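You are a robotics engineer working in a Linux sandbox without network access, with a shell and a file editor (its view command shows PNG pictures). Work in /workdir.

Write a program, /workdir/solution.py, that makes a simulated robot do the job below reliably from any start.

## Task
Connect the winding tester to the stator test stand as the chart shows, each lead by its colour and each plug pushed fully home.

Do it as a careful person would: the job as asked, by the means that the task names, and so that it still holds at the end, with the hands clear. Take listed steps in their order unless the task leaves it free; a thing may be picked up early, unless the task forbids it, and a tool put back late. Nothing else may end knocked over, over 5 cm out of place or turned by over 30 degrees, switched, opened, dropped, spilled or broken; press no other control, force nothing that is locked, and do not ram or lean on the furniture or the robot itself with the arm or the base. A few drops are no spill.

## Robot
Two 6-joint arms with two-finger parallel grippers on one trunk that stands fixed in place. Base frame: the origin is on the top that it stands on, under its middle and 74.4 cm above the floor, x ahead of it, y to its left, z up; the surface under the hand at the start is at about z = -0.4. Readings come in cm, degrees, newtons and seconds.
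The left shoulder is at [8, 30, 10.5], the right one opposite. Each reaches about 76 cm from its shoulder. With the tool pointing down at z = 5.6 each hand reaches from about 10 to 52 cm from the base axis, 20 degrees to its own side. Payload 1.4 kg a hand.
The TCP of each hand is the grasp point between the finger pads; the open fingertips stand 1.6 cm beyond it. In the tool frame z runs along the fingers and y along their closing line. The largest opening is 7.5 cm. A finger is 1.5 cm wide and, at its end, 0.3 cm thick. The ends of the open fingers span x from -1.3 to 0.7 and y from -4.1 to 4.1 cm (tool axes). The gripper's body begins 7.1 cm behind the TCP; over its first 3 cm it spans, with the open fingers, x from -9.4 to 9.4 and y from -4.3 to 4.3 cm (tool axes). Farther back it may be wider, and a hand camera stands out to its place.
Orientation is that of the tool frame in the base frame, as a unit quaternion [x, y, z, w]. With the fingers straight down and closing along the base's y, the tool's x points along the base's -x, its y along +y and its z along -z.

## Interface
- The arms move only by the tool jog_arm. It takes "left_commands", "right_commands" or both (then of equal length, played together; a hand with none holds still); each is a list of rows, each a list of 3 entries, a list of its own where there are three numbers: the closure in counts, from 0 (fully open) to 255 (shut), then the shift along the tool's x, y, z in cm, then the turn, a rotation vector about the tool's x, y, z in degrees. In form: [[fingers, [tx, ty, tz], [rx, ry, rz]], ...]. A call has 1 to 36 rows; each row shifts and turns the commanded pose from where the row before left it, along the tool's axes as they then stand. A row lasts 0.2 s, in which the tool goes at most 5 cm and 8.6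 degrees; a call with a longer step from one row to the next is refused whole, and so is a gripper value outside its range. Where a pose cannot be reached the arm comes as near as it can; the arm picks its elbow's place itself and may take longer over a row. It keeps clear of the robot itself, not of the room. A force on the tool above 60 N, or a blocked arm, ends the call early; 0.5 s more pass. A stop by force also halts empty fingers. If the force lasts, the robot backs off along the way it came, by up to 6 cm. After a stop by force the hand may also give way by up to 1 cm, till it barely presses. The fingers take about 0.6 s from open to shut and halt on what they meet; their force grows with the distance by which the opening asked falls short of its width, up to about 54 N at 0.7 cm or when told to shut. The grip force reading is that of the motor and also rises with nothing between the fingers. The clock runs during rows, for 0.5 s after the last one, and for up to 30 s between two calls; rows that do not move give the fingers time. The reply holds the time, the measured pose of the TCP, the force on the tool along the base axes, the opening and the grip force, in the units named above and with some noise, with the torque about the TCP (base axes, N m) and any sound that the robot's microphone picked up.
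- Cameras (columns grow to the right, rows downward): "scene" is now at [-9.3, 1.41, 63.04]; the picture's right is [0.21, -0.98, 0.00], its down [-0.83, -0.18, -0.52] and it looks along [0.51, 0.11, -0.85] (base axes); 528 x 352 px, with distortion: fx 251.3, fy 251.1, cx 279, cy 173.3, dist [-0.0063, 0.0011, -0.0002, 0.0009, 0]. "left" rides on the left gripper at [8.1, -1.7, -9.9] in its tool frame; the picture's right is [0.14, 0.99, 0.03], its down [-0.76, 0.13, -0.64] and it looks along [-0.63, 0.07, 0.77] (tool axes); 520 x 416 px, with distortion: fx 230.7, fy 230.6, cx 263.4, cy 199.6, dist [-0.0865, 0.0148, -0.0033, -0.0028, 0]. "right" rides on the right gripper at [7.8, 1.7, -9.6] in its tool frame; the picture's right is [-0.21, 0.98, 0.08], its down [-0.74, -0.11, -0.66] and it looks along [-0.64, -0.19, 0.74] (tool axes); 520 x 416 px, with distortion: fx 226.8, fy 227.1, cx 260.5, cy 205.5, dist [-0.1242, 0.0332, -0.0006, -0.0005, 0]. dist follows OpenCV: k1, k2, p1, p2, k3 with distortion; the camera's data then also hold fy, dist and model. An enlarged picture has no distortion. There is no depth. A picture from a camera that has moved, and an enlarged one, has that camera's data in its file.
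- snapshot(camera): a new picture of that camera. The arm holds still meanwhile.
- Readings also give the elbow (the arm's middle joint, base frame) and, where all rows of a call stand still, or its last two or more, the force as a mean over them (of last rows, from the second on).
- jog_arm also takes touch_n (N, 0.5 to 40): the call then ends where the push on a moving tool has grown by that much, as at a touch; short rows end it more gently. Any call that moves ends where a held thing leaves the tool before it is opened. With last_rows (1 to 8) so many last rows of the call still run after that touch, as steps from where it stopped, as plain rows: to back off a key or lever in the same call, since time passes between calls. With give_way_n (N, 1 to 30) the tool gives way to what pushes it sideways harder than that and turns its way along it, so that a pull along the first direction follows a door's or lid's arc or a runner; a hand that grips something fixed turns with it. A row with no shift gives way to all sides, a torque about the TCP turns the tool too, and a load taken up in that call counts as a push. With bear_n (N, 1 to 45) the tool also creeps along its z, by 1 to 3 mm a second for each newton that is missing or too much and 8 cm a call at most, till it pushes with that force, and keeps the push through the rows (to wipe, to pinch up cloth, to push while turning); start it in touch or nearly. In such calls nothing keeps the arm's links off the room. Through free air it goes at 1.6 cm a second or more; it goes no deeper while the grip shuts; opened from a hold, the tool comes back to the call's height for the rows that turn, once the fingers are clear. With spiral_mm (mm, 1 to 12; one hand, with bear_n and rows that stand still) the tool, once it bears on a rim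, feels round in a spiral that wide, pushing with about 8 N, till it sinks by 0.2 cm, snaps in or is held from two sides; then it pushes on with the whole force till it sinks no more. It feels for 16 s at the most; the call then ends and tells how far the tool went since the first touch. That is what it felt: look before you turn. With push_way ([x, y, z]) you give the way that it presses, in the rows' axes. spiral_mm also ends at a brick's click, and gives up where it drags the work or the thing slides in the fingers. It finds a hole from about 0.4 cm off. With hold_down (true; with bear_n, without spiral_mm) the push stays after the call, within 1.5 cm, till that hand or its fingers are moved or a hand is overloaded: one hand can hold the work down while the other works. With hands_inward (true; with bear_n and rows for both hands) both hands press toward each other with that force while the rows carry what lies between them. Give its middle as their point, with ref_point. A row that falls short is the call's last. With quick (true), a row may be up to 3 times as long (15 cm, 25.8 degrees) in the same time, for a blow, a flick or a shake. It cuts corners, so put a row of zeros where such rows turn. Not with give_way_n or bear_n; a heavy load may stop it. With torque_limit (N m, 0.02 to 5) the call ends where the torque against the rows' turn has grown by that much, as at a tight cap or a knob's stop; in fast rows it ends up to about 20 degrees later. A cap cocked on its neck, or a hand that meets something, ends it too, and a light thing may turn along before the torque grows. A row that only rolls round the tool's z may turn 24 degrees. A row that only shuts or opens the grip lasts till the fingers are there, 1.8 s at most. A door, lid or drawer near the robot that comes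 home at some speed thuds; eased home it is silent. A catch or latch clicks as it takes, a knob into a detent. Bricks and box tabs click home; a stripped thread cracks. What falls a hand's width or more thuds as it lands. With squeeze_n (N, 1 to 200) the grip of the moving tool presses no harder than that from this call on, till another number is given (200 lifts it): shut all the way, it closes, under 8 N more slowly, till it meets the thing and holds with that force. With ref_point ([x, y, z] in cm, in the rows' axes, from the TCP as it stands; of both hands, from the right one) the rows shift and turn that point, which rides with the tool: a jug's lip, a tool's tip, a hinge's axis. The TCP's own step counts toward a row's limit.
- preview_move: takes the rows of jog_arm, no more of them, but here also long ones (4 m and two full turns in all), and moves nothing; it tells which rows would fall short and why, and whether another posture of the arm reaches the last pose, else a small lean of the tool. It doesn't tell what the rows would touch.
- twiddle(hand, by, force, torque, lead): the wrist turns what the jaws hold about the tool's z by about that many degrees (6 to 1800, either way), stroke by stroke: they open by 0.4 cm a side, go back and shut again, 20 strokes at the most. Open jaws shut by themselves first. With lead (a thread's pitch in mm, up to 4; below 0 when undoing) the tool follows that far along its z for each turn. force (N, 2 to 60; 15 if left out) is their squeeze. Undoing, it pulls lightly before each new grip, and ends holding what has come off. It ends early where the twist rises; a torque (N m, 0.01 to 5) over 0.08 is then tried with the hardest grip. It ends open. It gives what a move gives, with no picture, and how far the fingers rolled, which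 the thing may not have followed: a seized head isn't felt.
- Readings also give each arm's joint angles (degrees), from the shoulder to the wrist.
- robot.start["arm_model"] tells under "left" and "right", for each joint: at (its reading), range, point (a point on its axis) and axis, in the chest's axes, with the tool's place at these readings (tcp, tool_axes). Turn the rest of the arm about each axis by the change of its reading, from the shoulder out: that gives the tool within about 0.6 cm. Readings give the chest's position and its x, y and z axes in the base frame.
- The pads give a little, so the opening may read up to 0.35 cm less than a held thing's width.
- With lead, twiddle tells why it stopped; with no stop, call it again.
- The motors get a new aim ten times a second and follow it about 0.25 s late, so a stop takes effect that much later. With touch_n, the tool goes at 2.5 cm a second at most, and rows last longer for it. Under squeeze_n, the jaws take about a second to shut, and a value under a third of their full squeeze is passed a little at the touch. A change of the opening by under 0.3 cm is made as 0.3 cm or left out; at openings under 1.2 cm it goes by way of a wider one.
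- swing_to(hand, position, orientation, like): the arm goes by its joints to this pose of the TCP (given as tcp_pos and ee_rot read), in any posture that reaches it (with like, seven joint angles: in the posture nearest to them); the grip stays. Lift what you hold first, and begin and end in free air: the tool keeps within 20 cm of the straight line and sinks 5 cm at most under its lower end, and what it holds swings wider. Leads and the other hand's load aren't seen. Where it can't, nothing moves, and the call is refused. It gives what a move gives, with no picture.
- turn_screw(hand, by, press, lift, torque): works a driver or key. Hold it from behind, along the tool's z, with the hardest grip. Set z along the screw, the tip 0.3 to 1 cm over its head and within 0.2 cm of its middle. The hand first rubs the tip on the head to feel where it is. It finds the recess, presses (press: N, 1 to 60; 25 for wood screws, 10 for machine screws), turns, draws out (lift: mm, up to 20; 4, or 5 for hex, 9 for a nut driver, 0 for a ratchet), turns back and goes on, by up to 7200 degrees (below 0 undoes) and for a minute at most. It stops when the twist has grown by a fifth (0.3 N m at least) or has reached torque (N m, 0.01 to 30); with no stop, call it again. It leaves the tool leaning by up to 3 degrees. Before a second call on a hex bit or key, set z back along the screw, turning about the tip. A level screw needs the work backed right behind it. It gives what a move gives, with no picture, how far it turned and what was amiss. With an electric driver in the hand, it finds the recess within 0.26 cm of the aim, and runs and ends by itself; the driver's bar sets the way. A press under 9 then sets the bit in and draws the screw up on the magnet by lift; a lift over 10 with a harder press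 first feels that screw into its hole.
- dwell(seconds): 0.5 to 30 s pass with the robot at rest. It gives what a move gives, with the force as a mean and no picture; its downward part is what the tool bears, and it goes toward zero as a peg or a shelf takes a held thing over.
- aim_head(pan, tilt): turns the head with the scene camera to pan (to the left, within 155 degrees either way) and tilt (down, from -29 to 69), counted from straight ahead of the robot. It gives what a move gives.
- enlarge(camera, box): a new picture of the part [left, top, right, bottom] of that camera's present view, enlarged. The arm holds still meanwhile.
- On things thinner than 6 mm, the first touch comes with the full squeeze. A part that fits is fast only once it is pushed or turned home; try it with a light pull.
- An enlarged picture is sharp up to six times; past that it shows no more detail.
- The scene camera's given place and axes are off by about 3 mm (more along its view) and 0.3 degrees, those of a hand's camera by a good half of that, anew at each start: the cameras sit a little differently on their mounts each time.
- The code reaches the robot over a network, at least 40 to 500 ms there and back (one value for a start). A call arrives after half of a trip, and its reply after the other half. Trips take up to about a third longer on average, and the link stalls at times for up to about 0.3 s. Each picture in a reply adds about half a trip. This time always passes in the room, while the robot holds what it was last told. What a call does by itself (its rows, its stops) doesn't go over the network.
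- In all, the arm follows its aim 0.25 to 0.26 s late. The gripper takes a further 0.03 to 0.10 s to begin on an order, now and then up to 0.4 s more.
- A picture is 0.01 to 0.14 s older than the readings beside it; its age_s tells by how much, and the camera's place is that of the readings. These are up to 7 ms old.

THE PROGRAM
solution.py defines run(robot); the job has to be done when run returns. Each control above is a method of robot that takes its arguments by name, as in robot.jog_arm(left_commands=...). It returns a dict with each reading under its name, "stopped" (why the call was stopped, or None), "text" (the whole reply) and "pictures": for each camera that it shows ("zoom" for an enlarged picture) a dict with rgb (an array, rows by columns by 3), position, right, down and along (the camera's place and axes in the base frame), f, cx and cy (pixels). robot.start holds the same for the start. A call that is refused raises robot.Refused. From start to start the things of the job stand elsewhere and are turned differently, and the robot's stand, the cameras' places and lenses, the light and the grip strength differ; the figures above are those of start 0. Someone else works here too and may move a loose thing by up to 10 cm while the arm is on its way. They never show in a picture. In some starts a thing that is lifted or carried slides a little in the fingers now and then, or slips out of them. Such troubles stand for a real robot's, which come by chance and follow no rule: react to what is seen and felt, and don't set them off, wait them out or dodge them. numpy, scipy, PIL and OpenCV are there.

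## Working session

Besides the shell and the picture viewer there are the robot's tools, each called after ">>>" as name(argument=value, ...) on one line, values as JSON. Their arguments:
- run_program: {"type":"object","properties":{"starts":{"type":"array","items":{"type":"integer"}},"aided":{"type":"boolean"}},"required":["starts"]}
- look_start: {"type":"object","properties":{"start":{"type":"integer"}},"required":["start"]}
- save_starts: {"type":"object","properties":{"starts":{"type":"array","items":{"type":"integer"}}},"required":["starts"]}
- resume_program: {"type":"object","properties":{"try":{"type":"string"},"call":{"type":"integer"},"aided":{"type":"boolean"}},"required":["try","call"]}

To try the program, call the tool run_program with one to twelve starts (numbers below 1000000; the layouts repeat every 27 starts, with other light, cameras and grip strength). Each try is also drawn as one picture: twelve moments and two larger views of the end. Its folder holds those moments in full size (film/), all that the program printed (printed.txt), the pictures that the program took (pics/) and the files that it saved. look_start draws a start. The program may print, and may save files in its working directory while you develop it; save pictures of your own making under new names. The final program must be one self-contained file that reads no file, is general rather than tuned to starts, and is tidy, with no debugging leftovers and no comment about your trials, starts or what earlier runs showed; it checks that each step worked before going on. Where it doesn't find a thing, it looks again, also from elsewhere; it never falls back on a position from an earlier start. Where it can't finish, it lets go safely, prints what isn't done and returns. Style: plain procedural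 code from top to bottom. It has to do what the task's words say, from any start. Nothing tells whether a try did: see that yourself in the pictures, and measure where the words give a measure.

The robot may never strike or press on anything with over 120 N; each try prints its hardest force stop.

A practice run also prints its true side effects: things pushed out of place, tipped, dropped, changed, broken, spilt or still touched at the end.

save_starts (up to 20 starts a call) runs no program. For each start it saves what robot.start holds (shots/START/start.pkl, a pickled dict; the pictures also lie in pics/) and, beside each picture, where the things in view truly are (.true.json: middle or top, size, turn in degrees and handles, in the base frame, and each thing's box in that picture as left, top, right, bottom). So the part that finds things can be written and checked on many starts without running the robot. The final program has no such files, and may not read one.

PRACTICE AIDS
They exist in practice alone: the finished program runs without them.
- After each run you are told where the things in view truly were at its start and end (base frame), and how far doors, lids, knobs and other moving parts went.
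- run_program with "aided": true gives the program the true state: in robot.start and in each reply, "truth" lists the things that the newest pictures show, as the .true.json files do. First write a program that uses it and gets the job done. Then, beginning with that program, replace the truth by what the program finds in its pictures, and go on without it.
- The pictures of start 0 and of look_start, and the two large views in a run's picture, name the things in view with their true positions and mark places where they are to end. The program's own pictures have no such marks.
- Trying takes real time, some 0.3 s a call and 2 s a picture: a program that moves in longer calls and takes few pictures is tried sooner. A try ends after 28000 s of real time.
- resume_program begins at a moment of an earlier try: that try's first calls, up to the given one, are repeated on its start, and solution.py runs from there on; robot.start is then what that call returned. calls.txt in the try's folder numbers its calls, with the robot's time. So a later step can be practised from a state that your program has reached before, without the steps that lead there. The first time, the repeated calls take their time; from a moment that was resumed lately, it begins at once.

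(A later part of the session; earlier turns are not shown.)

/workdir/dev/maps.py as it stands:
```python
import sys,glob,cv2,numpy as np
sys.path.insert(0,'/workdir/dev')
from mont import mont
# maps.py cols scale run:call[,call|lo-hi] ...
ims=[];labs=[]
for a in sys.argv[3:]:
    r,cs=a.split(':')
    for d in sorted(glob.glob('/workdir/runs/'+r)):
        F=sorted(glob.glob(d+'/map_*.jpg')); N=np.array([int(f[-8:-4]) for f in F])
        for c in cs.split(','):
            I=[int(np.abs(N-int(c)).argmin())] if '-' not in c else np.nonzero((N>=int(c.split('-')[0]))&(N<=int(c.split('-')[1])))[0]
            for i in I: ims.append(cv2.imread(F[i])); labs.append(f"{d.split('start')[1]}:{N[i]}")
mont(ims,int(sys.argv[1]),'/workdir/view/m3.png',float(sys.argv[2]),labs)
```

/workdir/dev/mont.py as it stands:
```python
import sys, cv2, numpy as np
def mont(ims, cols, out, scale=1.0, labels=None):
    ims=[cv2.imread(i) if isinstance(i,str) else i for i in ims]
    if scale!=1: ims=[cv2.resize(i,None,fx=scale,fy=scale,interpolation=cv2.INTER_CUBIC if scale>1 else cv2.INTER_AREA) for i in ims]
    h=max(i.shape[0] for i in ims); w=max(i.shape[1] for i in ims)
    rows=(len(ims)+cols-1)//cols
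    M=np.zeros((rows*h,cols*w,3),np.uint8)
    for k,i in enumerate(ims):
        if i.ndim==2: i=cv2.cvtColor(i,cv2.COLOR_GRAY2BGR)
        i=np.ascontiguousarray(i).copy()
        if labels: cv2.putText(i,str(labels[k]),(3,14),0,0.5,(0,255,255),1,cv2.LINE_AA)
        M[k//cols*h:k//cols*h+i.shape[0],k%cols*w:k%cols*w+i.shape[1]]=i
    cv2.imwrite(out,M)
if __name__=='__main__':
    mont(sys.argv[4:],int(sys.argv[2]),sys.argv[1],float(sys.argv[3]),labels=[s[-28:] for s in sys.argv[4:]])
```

```bash
cd /workdir && cat dev/f.sh; dev/f.sh 045_start80 135 540 'sight|glide|ready|device' | cut -c1-170 | head -150
```

```text
#!/bin/bash
awk -F'[[ ]' -v a=$2 -v b=$3 '{if ($0 ~ /^\[[0-9]+ /) c=$2+0} c>=a && c<=b' runs/$1/log.txt | grep -vE "settle|hold |hands|seat|follow [ts]${4:+|$4}" | sed -E 's/  +/ /g; s/np.float64//g; s/ [0-9]+s\]/]/; s/\. / /g' | cut -c1-170
[135] == PLUG green tester left right fwd
[135] travel left 0.72 0 23.30 [43.81 26.97 7.04]
[136] drive l 14 q [-7 22 92 65 79 86.] lead [ 0.31 0.27 0.12 -1.11 -0.72 0.88] tcp [43.31, 26.77, 7.28] F [-5.1, -0.8, -1.8] w 3.54
[138] drive l 6 q [-7 23 98 58 79 85.] lead [-0.23 0.66 1.25 -0.86 -0.65 -0.6 ] tcp [42.9, 27.04, 3.99] F [-0.7, -0.5, 2.0] w 3.54
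[139] drive l 5 q [-7 23 98 58 79 85.] lead [ 0.04 -1.02 1.47 -0.21 -0.01 0 ] tcp [42.87, 26.99, 4.09] F [3.8, 0.2, 0.1] w 3.54
[140] drive l 5 q [-7 23 99 58 79 85.] lead [ 0.14 -1.49 1.48 -0.1 -0.01 -0 ] tcp [42.57, 26.97, 3.89] F [6.0, 0.6, 0.5] w 3.54
[142] drive l 8 q [ -7 25 102 53 79 85.] lead [-0.26 0.74 1.72 -1.14 -0.74 -0.59] tcp [42.6, 27.2, 1.6] F [-0.3, -0.4, 1.5] w 2.55
[143] drive l 5 q [ -7 25 102 53 79 85.] lead [ 0.11 -1.77 1.68 -1.06 -0.01 -0.1 ] tcp [42.6, 27.2, 1.61] F [6.6, 0.2, -0.2] w 2.55
[144] drive l 5 q [ -7 25 102 53 79 85.] lead [ 0.03 -1.76 1.54 -0.15 -0 -0.01] tcp [42.46, 27.13, 1.56] F [6.3, 0.7, -0.6] w 2.55
[145] rel [-0.1 -0.16 0.08] -13.11 [6.3, 0.7, -0.6]
[146] drive l 4 q [ -7 25 102 53 79 85.] lead [ 0.02 -1.75 1.52 -0.17 0 -0 ] tcp [42.44, 27.12, 1.56] F [4.3, 0.5, 0.0] w 1.26
[147] drive l 3 q [-7 23 98 59 79 85.] lead [ 0.13 -1.65 0.18 0.6 -0.01 0.02] tcp [42.72, 27.16, 4.37] F [-0.1, 0.3, -2.1] w 1.26
[148] drive l 2 q [-7 21 94 65 79 85.] lead [ 0.12 -1.75 0.54 0.5 -0.01 0.03] tcp [42.8, 27.16, 7.22] F [1.0, 0.2, -2.7] w 1.26
[149] drive l 4 q [-7 22 94 65 79 85.] lead [ 0.08 -1.8 0.56 -0.05 0.01 0.02] tcp [42.59, 27.1, 7.21] F [0.8, -0.3, -2.4] w 1.26
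[149] spot [32 24 -0.13] 45.00 1.72 1.00
[149] !! laid
[149] travel left 1.06 4 11.28 [31.96 23.96 6.51]
[150] drive l 2 q [-7 21 89 69 79 85.] lead [ 0.1 -1.72 0.28 0.93 -0.03 0.01] tcp [43.07, 27.16, 9.2] F [1.5, -1.1, -1.9] w 1.26
[151] drive l 2 q [-6 19 87 75 79 81.] lead [ 0.47 -1.69 1.49 0.23 0.49 -1.4 ] tcp [41.6, 26.42, 11.59] F [4.7, 0.6, 0.9] w 1.26
[152] drive l 2 q [-3 16 91 76 81 70.] lead [ 0.66 -1.84 1.81 -0.04 0.66 -1.4 ] tcp [38.17, 25.14, 11.36] F [5.9, 0.2, 1.3] w 1.26
[153] drive l 2 q [-1 13 96 77 82 59.] lead [ 0.65 -1.68 1.7 0.08 0.66 -1.36] tcp [34.67, 24.27, 11.1] F [5.3, 0.3, 0.8] w 1.26
[154] drive l 2 q [ 2 10 100 77 83 48.] lead [ 0.58 -1.75 1.91 0.18 0.64 -1.56] tcp [31.38, 23.84, 10.86] F [4.9, 0.6, 0.5] w 1.26
[155] drive l 2 q [ 2 10 106 72 84 47.] lead [ 0.33 0.77 1.3 -1.5 0.21 -0.26] tcp [30.94, 23.95, 8.41] F [-1.5, -0.7, 1.2] w 1.26
[156] drive l 1 q [ 2 12 108 69 84 47.] lead [ 0.29 0.16 1.69 -1.71 0.1 -0.1 ] tcp [31.16, 23.97, 6.58] F [-0.1, 0.3, 2.5] w 1.26
[157] drive l 4 q [ 2 14 112 63 84 47.] lead [ 0.3 0.47 1.63 -1.58 0.13 -0.12] tcp [31.13, 23.96, 3.8] F [-0.4, 0.0, 2.0] w 1.26
[158] drive l 3 q [ 2 16 115 57 83 47.] lead [ 0.37 0.52 1.8 -2.28 0.2 -0.18] tcp [31.12, 23.95, 1.3] F [-1.1, -0.5, 4.2] w 1.26
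[159] drive l 2 q [ 2 16 115 57 83 47.] lead [ 0.21 0.1 0.43 -0.31 0.01 -0 ] tcp [31.08, 23.99, 1.38] F [-0.6, -0.5, 1.2] w 1.26
[160] drive l 3 q [ 2 16 113 59 83 47.] lead [ 0.22 -1.59 0.24 0.28 -0 0 ] tcp [31.34, 24.03, 2.05] F [0.0, -0.2, -3.3] w 1.26
[161] drive l 4 q [ 2 16 114 59 83 47.] lead [ 0.12 -1.43 0.21 0.09 -0.01 0 ] tcp [31.26, 23.99, 2.13] F [1.1, -0.1, -2.6] w 2.55
[162] drive l 7 q [ 2 12 105 72 84 47.] lead [ 0.34 -1.34 0.14 0.24 -0.09 0.31] tcp [31.39, 23.97, 7.87] F [0.9, 0.1, -2.8] w 2.55
[162] travel left 2.14 0 16.88 [26 42 25.]
[163] drive l 11 q [-31 -28 97 71 92 -0.] lead [-0.65 -0.67 0.23 -0.9 0.04 -1.11] tcp [24.89, 42.02, 26.65] F [-1.3, -1.1, -1.6] w 2.55
[171] #### ROUND 3 {'tester': {}, 'stand': {'green': 'home'}}
[172] candidate green [32.38 29.05 0.13] 70.98 1.27 0.90
[172] grip 0.45 right [[ 0 42 -12 -0.4]]
[173] == PLUG green tester right right fwd
[173] travel right -0.31 0 10.30 [30.54 27.89 6.63]
[174] drive r 29 q [70 60 34 45 96 -7.] lead [-0.11 1.13 -0.58 -1.16 0.65 -0.84] tcp [29.34, 27.68, 7.29] F [-3.7, -9.2, -0.8] w 3.60
[176] drive r 6 q [69 59 45 36 97 -7.] lead [-0.4 -1.18 0.15 -0.67 0.29 -0.37] tcp [30.45, 26.73, 2.7] F [3.8, 11.6, 0.6] w 3.60
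[177] drive r 5 q [69 59 44 36 96 -7.] lead [-0.13 -1.16 -0.61 0.31 0.11 -0 ] tcp [30.43, 27.15, 3.29] F [-1.0, -3.4, -2.6] w 3.60
[178] drive r 5 q [69 59 44 36 96 -7.] lead [-0.41 -1.83 0.16 0.91 0.01 -0 ] tcp [30.57, 27.0, 3.24] F [3.5, 9.4, -1.4] w 3.60
[180] drive r 7 q [68 59 47 34 95 -9.] lead [-0.72 -0.54 1.21 -2.47 -0.35 -0.63] tcp [30.73, 26.76, 2.09] F [2.8, 9.1, 3.5] w 2.61
[181] drive r 5 q [68 59 47 34 95 -9.] lead [-0.78 0.65 1.18 -2.55 -0 -0 ] tcp [30.71, 26.73, 2.02] F [1.0, 5.8, 5.4] w 2.61
[182] drive r 5 q [68 59 47 34 95 -9.] lead [-0.78 0.65 1.18 -2.55 0 0 ] tcp [30.71, 26.73, 2.02] F [0.2, 6.6, 6.6] w 2.61
[183] rel [-1.15 0.52 0.75] 40.10 [0.2, 6.6, 6.6]
[184] drive r 4 q [68 59 48 32 95 -9.] lead [-0.42 0.64 0.56 -0.76 0.09 -0.09] tcp [31.19, 26.97, 1.98] F [-0.7, -0.9, 1.7] w 1.26
[185] drive r 3 q [68 59 47 34 95 -9.] lead [ 0.33 -0.96 -2.38 1.73 0.68 0.76] tcp [30.82, 26.8, 2.48] F [-1.2, -2.0, -3.5] w 1.26
[186] drive r 2 q [69 58 35 43 96 -8.] lead [ 0.24 1.88 -2.05 3.43 0.66 0.91] tcp [30.27, 27.9, 8.73] F [-2.7, -7.2, -1.9] w 1.26
[187] drive r 4 q [69 59 35 45 95 -8.] lead [ 0.22 1.86 -2.04 1.55 0.67 0.81] tcp [30.0, 27.29, 8.28] F [-2.8, -9.6, -2.1] w 1.26
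[187] spot [34 26 0.79] 60.00 0.25 1.00
[187] travel right 0.09 0 15.86 [33.01 24.29 7.8 ]
[188] drive r 2 q [68 58 37 45 94 -5.] lead [-0.34 -2 0.08 1.06 -0.77 1.17] tcp [30.91, 26.04, 7.21] F [5.6, 9.8, 1.5] w 1.26
[189] drive r 2 q [64 56 39 47 91 4.] lead [-0.21 -2.11 1.16 0.6 -1.11 1.19] tcp [32.62, 23.86, 7.38] F [4.5, 10.3, 1.2] w 1.26
[190] drive r 4 q [64 55 48 40 91 4.] lead [-0.03 -2.19 0.58 -1.47 -0.31 0.38] tcp [32.15, 23.63, 3.89] F [5.6, 11.1, 0.0] w 1.26
[191] drive r 4 q [64 54 54 34 91 4.] lead [-0.01 -0.61 0.39 -0.71 -0.42 0.59] tcp [32.17, 23.93, 2.12] F [3.4, 5.2, 1.1] w 1.26
[192] drive r 3 q [64 54 54 33 91 4.] lead [-0.03 -0.58 0.21 -0.41 -0.41 0.49] tcp [32.16, 23.98, 2.09] F [2.7, 6.3, 1.0] w 1.32
[193] drive r 9 q [64 53 58 29 91 4.] lead [-0.02 0.65 1.96 0.37 -0.05 -0.05] tcp [32.2, 23.93, 1.77] F [3.9, 6.9, 5.5] w 1.32
[193] pivot 39.88 31.69 pad [ 0.02 -0.03 0.73] grip 4.60 1.32
[194] drive r 3 q [64 53 58 29 91 4.] lead [-0.05 -0.5 -0.01 0.17 0.01 -0 ] tcp [32.19, 23.98, 1.89] F [3.3, 7.4, 1.0] w 1.32
[195] drive r 4 q [64 53 58 29 91 4.] lead [ 0.04 -0.53 0.04 -0.06 0.11 -0 ] tcp [32.22, 23.89, 1.84] F [2.6, 6.7, 0.8] w 1.53
[195] parted 1.57 1.53 0.00
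[196] drive r 4 q [64 53 58 29 91 4.] lead [-0.02 -0.55 0.07 -0.07 0 -0 ] tcp [32.19, 23.91, 1.84] F [1.5, 2.3, -0.1] w 1.26
[196] rel [-1.14 0 1.14] 41.36 [1.5, 2.3, -0.1]
[197] held green [0.94 0.11 0.68] 0.61 [-1.64 -0.11 0.11]
[197] pitch 18.20 2.48 21.48
[197] sits True -1.21 0.55 17.84
[198] drive r 2 q [64 53 58 29 91 4.] lead [ 0.01 -0.61 0.05 0.03 0.09 0 ] tcp [32.2, 23.9, 1.85] F [2.7, 5.7, -0.3] w 1.26
[199] drive r 3 q [64 53 59 28 91 4.] lead [-0.03 0.66 0.88 -0.34 0 -0 ] tcp [32.33, 24.17, 1.71] F [2.3, 6.5, 4.2] w 1.23
[200] drive r 4 q [64 53 59 27 91 4.] lead [-0 0.64 0.81 -0.1 -0.38 0.09] tcp [32.48, 24.16, 1.7] F [3.0, 4.7, 4.8] w 2.55
[201] drive r 8 q [64 52 49 39 91 4.] lead [ 0.09 -1.03 -1.49 1.14 -0 0.13] tcp [32.47, 23.89, 6.24] F [-0.7, -2.3, -2.7] w 2.55
[201] SETBACK green
[201] travel right 0.88 3 15.01 [ 26 -42 25.]
[202] drive r 24 q [-31 -25 97 72 88 1.] lead [-0.1 0.4 0.14 0.69 -0.54 -0.21] tcp [25.84, -41.16, 25.26] F [-0.5, 1.0, 0.7] w 2.55
[210] #### ROUND 4 {'tester': {}, 'stand': {'green': 'home'}}
[211] candidate green [35 29.31 0.13] 53.45 1.23 0.86
[211] grip 0.30 left [[ 0 14 0 0.3]]
[212] == PLUG green tester left right fwd
[212] travel left 1.49 0 32.82 [34.65 28.83 6.94]
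[213] drive l 11 q [ 4 -0 116 55 104 56.] lead [ 0.53 0.37 1.17 -0.84 0.55 0.86] tcp [34.09, 28.77, 7.31] F [0.1, 0.7, 1.9] w 3.54
[215] drive l 5 q [ 3 0 122 48 105 55.] lead [ 0.38 0.19 1.47 -1.04 -0.13 -0.17] tcp [33.88, 28.95, 4.39] F [0.8, 0.8, 2.3] w 3.54
[216] drive l 5 q [ 3 -0 122 48 105 55.] lead [ 0.24 -1.55 0.47 -0.17 -0.01 0.01] tcp [33.94, 29.01, 4.65] F [1.7, 0.5, -3.0] w 3.54
[217] drive l 5 q [ 4 0 122 48 104 55.] lead [ 0.59 -0.13 1.71 -1.21 0.02 0.09] tcp [33.93, 28.85, 4.56] F [-0.4, 0.4, 1.5] w 3.54
[219] drive l 7 q [ 3 3 126 42 104 55.] lead [ 0.29 0.5 1.63 -1.76 -0.28 0.27] tcp [33.61, 29.0, 1.87] F [-0.2, -1.2, 4.4] w 2.55
[220] drive l 5 q [ 4 2 126 41 104 55.] lead [ 0.49 -1.28 0.6 -0.94 -0.07 0 ] tcp [34.28, 28.81, 2.45] F [2.7, 0.9, -0.8] w 2.55
[221] drive l 5 q [ 3 2 126 41 104 55.] lead [ 0.48 -0.03 1.16 -0.02 0.07 0.11] tcp [33.81, 29.0, 2.07] F [0.3, -0.6, 1.0] w 2.55
[222] rel [-0.13 -0.13 0.14] 15.45 [0.3, -0.6, 1.0]
[223] drive l 4 q [ 3 2 126 41 104 55.] lead [ 0.41 -0.02 1.16 -0.03 0.05 0.11] tcp [33.8, 28.97, 2.07] F [0.5, 0.1, 0.9] w 1.26
[224] drive l 3 q [ 3 1 123 45 104 55.] lead [ 0.17 -1.73 0.54 0.59 -0.06 -0 ] tcp [34.36, 28.97, 3.77] F [-1.0, -0.5, -4.2] w 1.26
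[225] drive l 3 q [ 3 -2 116 54 105 55.] lead [ 0.23 -1.69 0.45 0.86 -0.09 0.02] tcp [34.24, 29.01, 7.91] F [0.8, -0.5, -2.8] w 1.26
[226] drive l 4 q [ 3 -2 116 55 105 55.] lead [ 0.22 -1.77 0.49 -0.13 -0.08 0.02] tcp [33.84, 29.03, 7.86] F [-0.5, -0.5, -3.5] w 1.26
[226] spot [30 2 0.12] -45.00 2.09 1.00
[226] !! laid
[226] travel left 1.27 4 24.14 [29.58 2.42 6.72]
[227] drive l 2 q [ 3 -2 111 59 104 55.] lead [ 0.19 -1.6 0.44 1.15 0.02 0.1 ] tcp [34.52, 29.02, 10.1] F [1.2, -0.3, -3.3] w 1.26
[228] drive l 2 q [ 6 -2 107 64 104 52.] lead [ 0.68 -0.66 0.1 0.5 -0.42 -0.55] tcp [34.48, 27.52, 12.19] F [-1.8, 1.2, -3.2] w 1.26
[229] drive l 2 q [ 14 -1 105 64 103 46.] lead [ 0.66 0.29 -0.16 -0.78 -0.72 -0.74] tcp [34.48, 23.85, 12.43] F [-5.3, 2.7, -2.9] w 1.26
[230] drive l 2 q [ 21 2 102 63 101 39.] lead [ 0.61 0.37 -0.27 -0.94 -0.64 -0.83] tcp [34.54, 19.87, 12.34] F [-4.3, 2.8, -3.5] w 1.26
[231] drive l 2 q [ 28 4 100 62 100 32.] lead [ 0.63 0.39 -0.1 -1.07 -0.71 -0.58] tcp [34.25, 15.84, 12.31] F [-4.5, 2.2, -2.7] w 1.26
[232] drive l 2 q [35 7 97 61 99 25.] lead [ 0.68 0.56 0.01 -1.32 -0.65 -0.54] tcp [33.37, 11.76, 12.28] F [-4.9, 3.5, -2.1] w 1.26
[233] drive l 2 q [42 9 95 59 97 18.] lead [ 0.78 0.55 -0.03 -1.34 -0.61 -0.68] tcp [32.01, 7.68, 12.04] F [-3.5, 3.0, -2.6] w 1.26
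[234] drive l 2 q [49 12 93 58 95 11.] lead [ 0.83 0.83 -0.53 -1.12 -0.4 -0.61] tcp [29.98, 3.68, 11.71] F [-3.8, 5.5, -3.5] w 1.26
[235] drive l 2 q [52 13 94 55 95 7.] lead [ 0.73 0.92 1.02 -1.27 -0.24 0.15] tcp [29.11, 1.43, 10.69] F [0.4, 0.7, 2.5] w 1.26
[236] drive l 2 q [ 52 14 101 49 95 7.] lead [ 0.54 1.01 0.72 -1.58 -0.04 0.46] tcp [28.58, 2.23, 7.23] F [-1.4, 0.5, 2.8] w 1.26
[237] drive l 4 q [ 52 16 105 43 95 7.] lead [ 0.66 0.73 1.3 -1.61 0.02 0.5 ] tcp [28.57, 2.25, 4.32] F [0.0, -0.5, 2.2] w 1.26
[238] drive l 3 q [ 52 17 108 38 95 7.] lead [ 0.64 1.4 1.5 -3 -0.08 0.62] tcp [28.46, 2.18, 2.27] F [-0.6, 0.1, 7.5] w 1.26
[239] drive l 2 q [ 52 17 108 39 95 7.] lead [ 0.32 0.07 0.47 -0.24 0 0.1 ] tcp [28.55, 2.27, 2.33] F [0.6, -1.6, 3.2] w 1.26
[240] drive l 3 q [ 52 17 107 40 95 7.] lead [ 0.32 -1.33 -0.02 -0.14 0 -0 ] tcp [28.6, 2.4, 2.74] F [-0.7, -0.8, -2.9] w 1.26
[241] drive l 4 q [ 52 17 107 40 95 7.] lead [ 0.29 -1.29 -0.03 -0.12 -0.08 0.19] tcp [28.62, 2.41, 2.76] F [0.0, -0.6, -2.8] w 2.55
[242] drive l 7 q [52 13 98 52 95 7.] lead [ 0.34 -0.97 -0.67 0.74 0.09 0.25] tcp [28.56, 2.56, 8.43] F [-0.6, 0.5, -2.6] w 2.55
[242] travel left 1.95 0 16.88 [26 42 25.]
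[243] drive l 15 q [-31 -28 96 71 92 -1.] lead [-0.32 -0.48 1.31 0.92 -0.76 -0.61] tcp [24.92, 42.21, 27.43] F [1.2, -0.4, 2.4] w 2.55
[251] #### ROUND 5 {'tester': {}, 'stand': {'green': 'home'}}
[252] candidate green [28.03 3.45 0.13] -73.78 1.26 0.80
[252] grip 0.36 right [[180 14 0 0.3]]
[253] == PLUG green tester right right flip
[253] travel right 1.10 0 24.89 [28.12 3.16 6.94]
[254] drive r 22 q [ 57 26 83 63 78 -48.] lead [ 0.18 0.89 -0.99 -0.7 -0.55 -0.6 ] tcp [27.11, 2.66, 7.33] F [-2.9, -5.1, -0.9] w 3.54
[256] drive r 6 q [ 57 26 89 56 78 -47.] lead [-0.01 1.12 0.57 -0.72 -0.11 0.85] tcp [27.14, 2.68, 4.58] F [1.0, -0.7, 1.6] w 3.54
[257] drive r 5 q [ 57 26 89 56 78 -47.] lead [ 0.03 1.28 0.08 0.03 0.02 -0 ] tcp [27.17, 2.67, 4.59] F [0.7, 0.9, 2.1] w 3.54
[258] drive r 5 q [ 57 27 89 56 78 -47.] lead [-0.04 1.54 0.01 0.04 -0.09 0 ] tcp [27.14, 2.6, 4.26] F [-1.2, -1.2, 1.6] w 3.54
[260] drive r 7 q [ 57 28 93 52 78 -47.] lead [-0.23 1.28 0.72 -1.23 -0.54 -0.41] tcp [27.04, 2.43, 1.73] F [-0.5, 0.6, 6.0] w 2.55
[261] drive r 5 q [ 57 28 93 52 78 -47.] lead [-0.1 -0.02 0.08 -1.34 -0.11 -0.1 ] tcp [27.03, 2.46, 1.78] F [0.5, 0.2, 2.9] w 2.55
[262] drive r 5 q [ 57 28 93 52 78 -47.] lead [-0.05 -0.09 0.08 -1.33 0.01 -0 ] tcp [27.02, 2.48, 1.79] F [0.8, 0.8, 2.3] w 2.55
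[263] rel [-0.02 -0.21 0.4 ] -11.35 [0.8, 0.8, 2.3]
[264] drive r 4 q [ 57 28 93 52 78 -47.] lead [-0.06 -0.09 0.06 -1.05 0.11 -0 ] tcp [27.05, 2.59, 1.78] F [0.9, 1.4, 1.1] w 1.26
[264] !! slip 2.20
[265] drive r 3 q [ 54 25 96 52 78 -50.] lead [-0.35 -1.38 0.9 -0.83 -0.65 -0.47] tcp [27.75, 0.56, 2.18] F [3.8, 3.8, -0.1] w 1.26
[266] drive r 3 q [ 54 23 92 57 78 -50.] lead [ 0.05 -0.86 -1.06 1.2 -0.02 0.04] tcp [27.75, 0.49, 5.04] F [-0.4, -0.7, -3.1] w 1.26
[267] drive r 2 q [ 54 22 87 63 78 -50.] lead [ 0.06 -1.11 -0.79 1.09 -0.02 0.15] tcp [27.78, 0.53, 7.75] F [-0.4, -0.1, -2.3] w 1.26
[268] drive r 4 q [ 54 22 87 63 78 -50.] lead [ 0.04 -1.11 -0.8 0.47 -0.01 0.14] tcp [27.61, 0.32, 7.74] F [1.5, 0.6, -3.1] w 1.26
[268] spot [ 28 -22 0.25] 90.00 8.59 0.70
[268] !! laid
[268] travel right 1.70 4 8.40 [ 28 -21.62 7.15]
[269] drive r 2 q [ 54 22 84 67 78 -50.] lead [ 0.02 -0.84 -1.32 1.55 -0.02 0 ] tcp [27.67, 0.34, 9.52] F [-0.6, -0.2, -2.6] w 1.26
[270] drive r 2 q [ 53 21 81 72 78 -46.] lead [-0.42 -1.2 -0.18 0.76 0.57 1.49] tcp [27.5, -0.59, 11.69] F [1.9, 3.1, -0.8] w 1.26
[271] drive r 2 q [ 50 18 83 72 80 -34.] lead [-0.34 -1.06 0.41 0.73 0.66 1.35] tcp [27.6, -2.83, 12.26] F [3.2, 5.8, 1.6] w 1.26
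[272] drive r 2 q [ 48 16 85 73 81 -22.] lead [-0.46 -1.28 0.92 0.34 0.55 1.73] tcp [27.43, -4.94, 12.58] F [2.7, 5.3, 0.6] w 1.26
[273] drive r 2 q [ 45 14 87 74 83 -11.] lead [-0.46 -1.21 0.98 0.35 0.64 1.92] tcp [27.15, -6.83, 12.84] F [3.7, 4.5, 1.8] w 1.26
[274] drive r 2 q [42 12 90 74 84 1.] lead [-0.33 -1.22 1.03 0.29 0.82 2.02] tcp [26.85, -8.54, 13.02] F [3.7, 4.0, 1.5] w 1.26
[275] drive r 2 q [40 9 93 75 86 13.] lead [-0.48 -0.79 0.61 0.44 0.58 1.84] tcp [26.45, -10.1, 13.15] F [4.3, 4.2, 1.3] w 1.26
[276] drive r 2 q [37 7 95 76 88 25.] lead [-0.48 -0.9 0.68 0.41 0.56 1.98] tcp [26.25, -11.44, 13.15] F [3.2, 2.2, 1.1] w 1.26
[277] drive r 2 q [34 5 98 76 89 37.] lead [-0.42 -0.73 0.57 0.61 0.67 1.83] tcp [26.16, -12.66, 13.13] F [3.4, 3.2, 1.6] w 1.26
[278] drive r 2 q [ 32 3 101 77 91 49.] lead [-0.44 -0.76 0.58 0.51 0.57 1.3 ] tcp [26.15, -13.88, 12.99] F [3.6, 3.1, 1.5] w 1.26
[279] drive r 2 q [ 29 1 103 77 92 60.] lead [-0.25 -0.85 0.61 0.59 0.87 2.1 ] tcp [26.28, -15.15, 12.78] F [2.6, 2.7, 1.1] w 1.26
[280] drive r 2 q [ 26 -2 106 78 94 72.] lead [-0.34 -0.88 0.65 0.53 0.75 1.91] tcp [26.46, -16.48, 12.51] F [3.4, 2.8, 1.0] w 1.26
[281] drive r 2 q [ 24 -4 109 78 95 84.] lead [-0.4 -0.51 0.5 0.55 0.87 1.87] tcp [26.6, -17.92, 12.27] F [3.2, 2.6, 2.4] w 1.26
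[282] drive r 2 q [ 21 -6 111 79 97 96.] lead [-0.32 -0.62 0.77 0.46 0.87 2.05] tcp [26.9, -19.56, 11.98] F [3.5, 2.6, 1.4] w 1.26
[283] drive r 2 q [ 18 -8 113 80 98 108.] lead [-0.51 -0.79 0.89 0.37 0.85 1.96] tcp [27.05, -21.31, 11.58] F [3.5, 2.3, 1.8] w 1.26
[284] drive r 2 q [ 18 -6 122 71 98 110.] lead [-0.19 0.88 0.33 -1.64 0.37 0.09] tcp [26.69, -21.47, 7.01] F [-0.3, 0.7, 1.1] w 1.26
[285] drive r 4 q [ 18 -4 127 64 98 109.] lead [-0.17 0.59 0.59 -0.88 0.54 0.15] tcp [26.8, -21.42, 4.13] F [-0.4, 1.6, 2.5] w 1.26
```

```bash
cd /workdir && grep -E "ROUND|spot|candidate|== " runs/045_start80/log.txt | cut -c1-140; python3 dev/maps.py 3 0.5 045_start80:134,172,211,252,300,339,362,401,441
```

```text
[60 73s] #### ROUND 1 {'tester': {}, 'stand': {}}
[61 73s] candidate green [43.62 26.85  0.13] 79.93 1.28 0.88
[62 73s] candidate green [ 33.52 -23.98   0.13] -100.48 1.27 0.85
[64 73s] == PLUG green stand left left fwd
[79 128s] spot [ 32.   -20.     0.35] -90.00 0.50 1.00
[133 206s] #### ROUND 2 {'tester': {}, 'stand': {'green': 'home'}}
[134 206s] candidate green [43.8  27.06  0.13] 92.76 1.29 0.84
[135 206s] == PLUG green tester left right fwd
[149 243s] spot [32.   24.   -0.13] 45.00 1.72 1.00
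[171 265s] #### ROUND 3 {'tester': {}, 'stand': {'green': 'home'}}
[172 265s] candidate green [32.38 29.05  0.13] 70.98 1.27 0.90
[173 265s] == PLUG green tester right right fwd
[187 304s] spot [34.   26.    0.79] 60.00 0.25 1.00
[210 332s] #### ROUND 4 {'tester': {}, 'stand': {'green': 'home'}}
[211 332s] candidate green [35.   29.31  0.13] 53.45 1.23 0.86
[212 332s] == PLUG green tester left right fwd
[226 368s] spot [30.    2.    0.12] -45.00 2.09 1.00
[251 395s] #### ROUND 5 {'tester': {}, 'stand': {'green': 'home'}}
[252 395s] candidate green [28.03  3.45  0.13] -73.78 1.26 0.80
[253 395s] == PLUG green tester right right flip
[268 434s] spot [ 28.   -22.     0.25] 90.00 8.59 0.70
[299 469s] #### ROUND 6 {'tester': {}, 'stand': {'green': 'home'}}
[300 469s] candidate green [ 26.87 -22.76   0.13] -166.69 1.22 0.87
[301 469s] == PLUG green tester right right flip
[315 505s] spot [ 30.   -26.     0.06] 90.00 2.66 1.00
[340 530s] == TUG green left [32. -1.  1.]
[361 569s] #### ROUND 7 {'tester': {}, 'stand': {'green': 'home'}}
[362 569s] candidate green [ 28.45 -26.39   0.13] -173.40 1.25 0.85
[363 569s] == PLUG green tester right right flip
[376 603s] spot [ 30.   -26.     0.08] 90.00 2.35 1.00
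[400 627s] #### ROUND 8 {'tester': {}, 'stand': {'green': 'home'}}
[401 627s] candidate green [ 28.63 -26.68   0.13] 160.32 1.21 0.82
[402 627s] == PLUG green tester right right flip
[415 661s] spot [ 34.   -38.     0.08] -90.00 1.25 0.84
[440 688s] #### ROUND 9 {'tester': {}, 'stand': {'green': 'home'}}
[441 688s] candidate green [ 32.43 -37.49   0.13] -118.71 1.24 0.82
[442 688s] == PLUG green tester right right fwd
[456 724s] spot [ 40.   -38.     0.62] -60.00 0.69 1.00
[534 863s] #### ROUND 10 {'tester': {'green': 'home'}, 'stand': {'green': 'home'}}
[535 863s] candidate blue [39.06 18.66  0.13] 66.04 1.27 0.89
[536 863s] candidate blue [ 36.   -31.84   0.13] -77.96 1.26 0.90
[538 863s] == PLUG blue tester left left direct
```

View /workdir/view/m3.png

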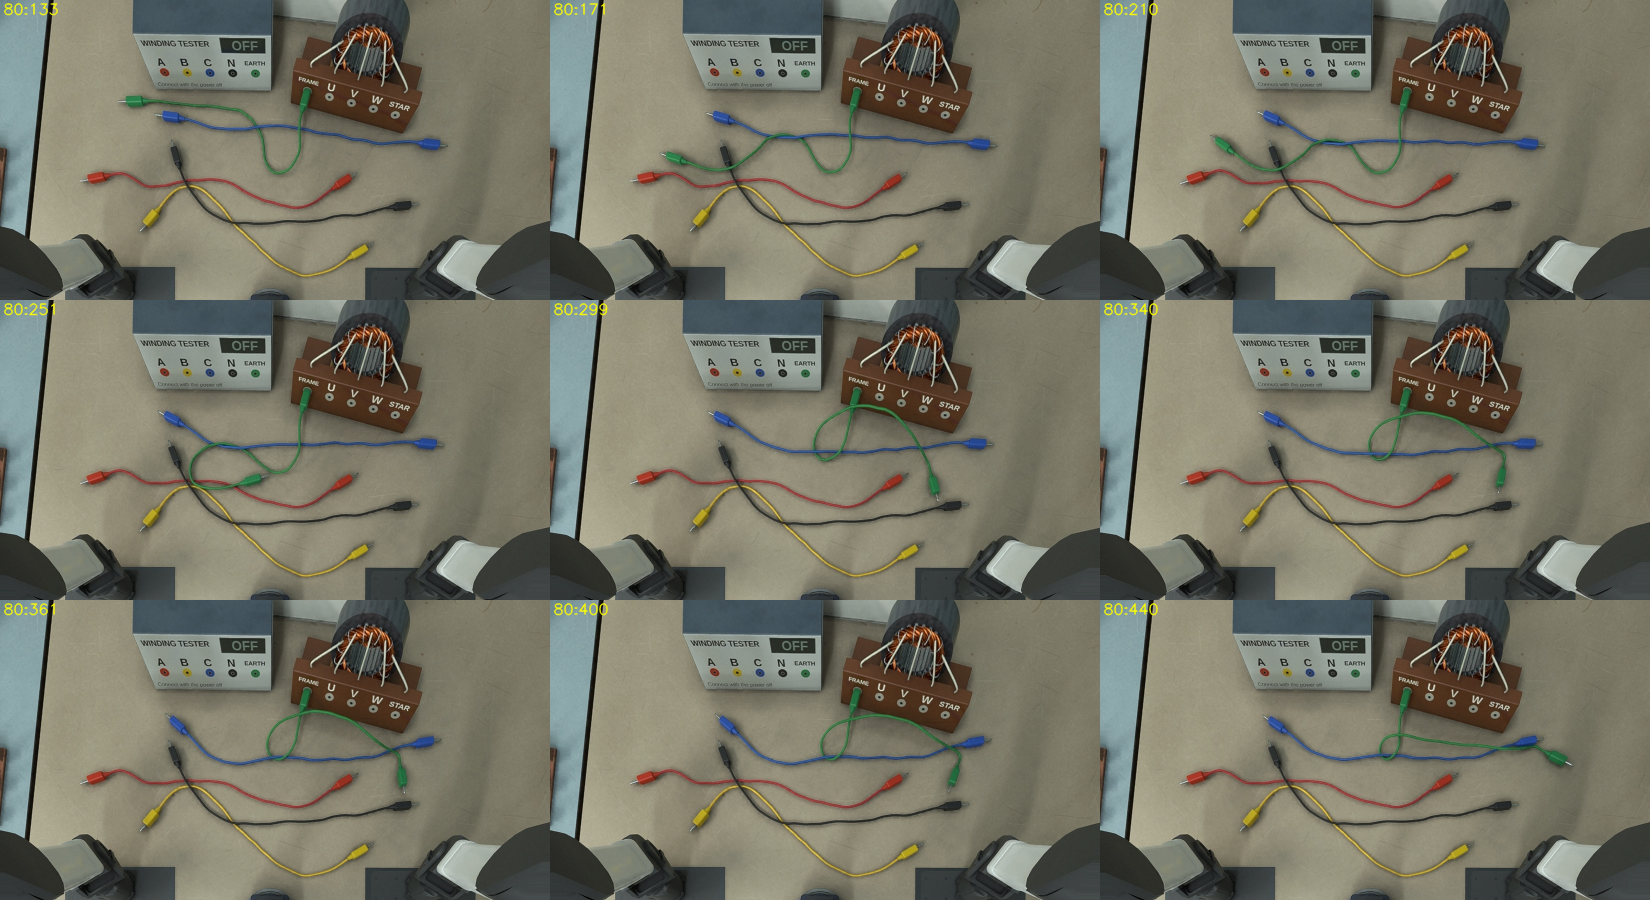

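```bash
cd /workdir; sed -n 1,110p parts/10_head.py; python3 dev/maps.py 3 0.5 045_start72:146,336,417,461,525,586,1028,1112,1316
```

```text
"""Connect the winding tester to the stator test stand as the chart shows.

Lengths are in cm and angles in degrees. A pose is a pair (position, 3 x 3 axes).
The sizes of the things are nominal; the scale seen at the sockets multiplies them.
"""
import itertools
import re

import cv2
import numpy as np
from scipy import ndimage
from scipy.optimize import least_squares, linear_sum_assignment
from scipy.spatial.distance import cdist
from scipy.spatial.transform import Rotation

HANDS = ("left", "right")
OTHER = {"left": "right", "right": "left"}
SIDE = {"left": 1.0, "right": -1.0}
COLOURS = ("red", "yellow", "blue", "black", "green")
TINTS = {"red": (1.05, -0.1), "yellow": (0.17, -1.2), "blue": (-0.45, 0.55), "green": (-0.8, -0.55)}
UP = np.array([0.0, 0.0, 1.0])
HALF_TURN = np.zeros(3), np.diag([-1.0, -1.0, 1.0])

SOCKET_PITCH = 4.445
SOCKET_HEIGHT = 3.89
DISC_RADIUS = 0.88
DEVICE_WIDTH = 24.0
DEVICE_DEPTH = 13.0
PANEL_HEIGHT = {"tester": 11.2, "stand": 7.4}
FOOT_HEIGHT = 1.5
STATOR_MIDDLE = np.array([7.95, 0.0, 8.1])
STATOR_RADIUS = 6.5
# The blocks that make up a device: front, rear, width and height. The stand has a panel, a foot, wires and the stator.
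BLOCKS = {"tester": [(0, DEVICE_DEPTH, DEVICE_WIDTH, PANEL_HEIGHT["tester"])],
          "stand": [(0, 2.3, DEVICE_WIDTH, PANEL_HEIGHT["stand"]), (0, DEVICE_DEPTH, DEVICE_WIDTH, FOOT_HEIGHT),
                    (1.0, 3.5, 19.0, 10.0), (3.5, DEVICE_DEPTH, 2 * STATOR_RADIUS, STATOR_MIDDLE[2] + STATOR_RADIUS)]}
PLUG_HALF = np.array([1.667, 0.695, 0.695])
PLUG_ROUNDING = 0.3
PIN_LENGTH = 1.76
CABLE_LENGTH = 46.0
# How much wider than a plug the fingers stand if they hold it so.
SQUARELY, WITH_CABLE, BY_EDGES = 0.12, 0.42, 0.6

FULL_OPENING = 7.5
FINGER_CORNER = np.array([0.5, 0.0, 1.5])
PAD = np.array([-0.2, 0.0, 1.05])
FINGER_RIDGES = np.array([(x, y, -1.0) for x in (0, -1) for y in (-0.33, 0.33)])
FINGER_SLOPE = ((0, 1.33, 3.1, 4.9, 5.64, 6.2, 6.6), (1.13, 2.43, 4.3, 5.93, 6.9, 8.2, 9.9))
FRICTION = np.array([0.35, 0.8, 0.85, 1.0, 0.55, 0.45])
STIFFNESS = np.radians([80.0, 80.0, 80.0, 10.0, 10.0, 10.0])
ARM_DOUBT = np.array([1.0, 1.0, 1.0, 2.5, 2.0, 2.5, 0.5, 0.4, 0.4, 0.15, 0.15, 0.15, 0.7, 0.7, 0.7])
STRAIGHT_ELBOW = 24.0
PARKED = (26.0, 42.0, 25.0)
BENCH_MIDDLE = (28.0, 0.0)
PLUGGING_TILT = 41.0
PLUGGING_PAD = np.array([-0.45, 0.0, 1.02])
PICK_OPENING = 2.6
HOVER = 5.5
OFF_PLUG = np.array([-2.5, 0.0, 4.5])
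FLEX = 0.03
MOST_STRAIN = 20.0
SNAG_LAG = 5.0
PULLING_LAG = 16.0
BRACING = 7.0
HEAVING = 14.0
ASTRAY = 3.2
MOST_STEPS = 45
MOST_SETBACKS = 12
HOLDING = 30.0
RESTING_HOLD = 3.0
GENTLE_SQUEEZE = 6.0
FIRM_SQUEEZE = 18.0
FULL_SQUEEZE = 200.0
ENTERED = 0.75
FIRST_PUSH = 5.0
ENTERING_PUSH = 9.0
FIRM_PUSH = 17.0
HARD_PUSH = 27.0
BEARING_DOWN = 12.0
ROLLS = (0, 15, 30)
TWISTS = (0, 15, -15, 15, -15, 15, -15, 0)
HOLE_SEARCH = ((0, 0), (0, 0), (0.1, -0.05), (0, 0.14), (0, -0.13), (-0.1, 0),
               (0, 0.3), (0, -0.27), (0, 0.45), (0, 0.6))

# The level that the head camera's pictures are laid on. Each hand learns the work's true height by its own camera.
BENCH_LEVEL = -0.55
HEAD_POSES = ((0, 55), (0, 46), (15, 62), (-15, 62))
MAP_X = (4.0, 64.0)
MAP_Y = (-56.0, 54.0)
MAP_RES = 10.0
PRINT_RES = 20.0
MARK_SPACING = {"tester": 13, "stand": 5}
LEAST_MARKS = 7
PIXEL_ORIGIN = 0.5


# ---------------------------------------------------------------- geometry

def unit(v):
    return np.asarray(v, float) / np.linalg.norm(v, axis=-1, keepdims=True)


def turn(vector):
    return Rotation.from_rotvec(np.radians(vector)).as_matrix()


def turn_vector(axes):
    return np.degrees(Rotation.from_matrix(axes).as_rotvec())
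```

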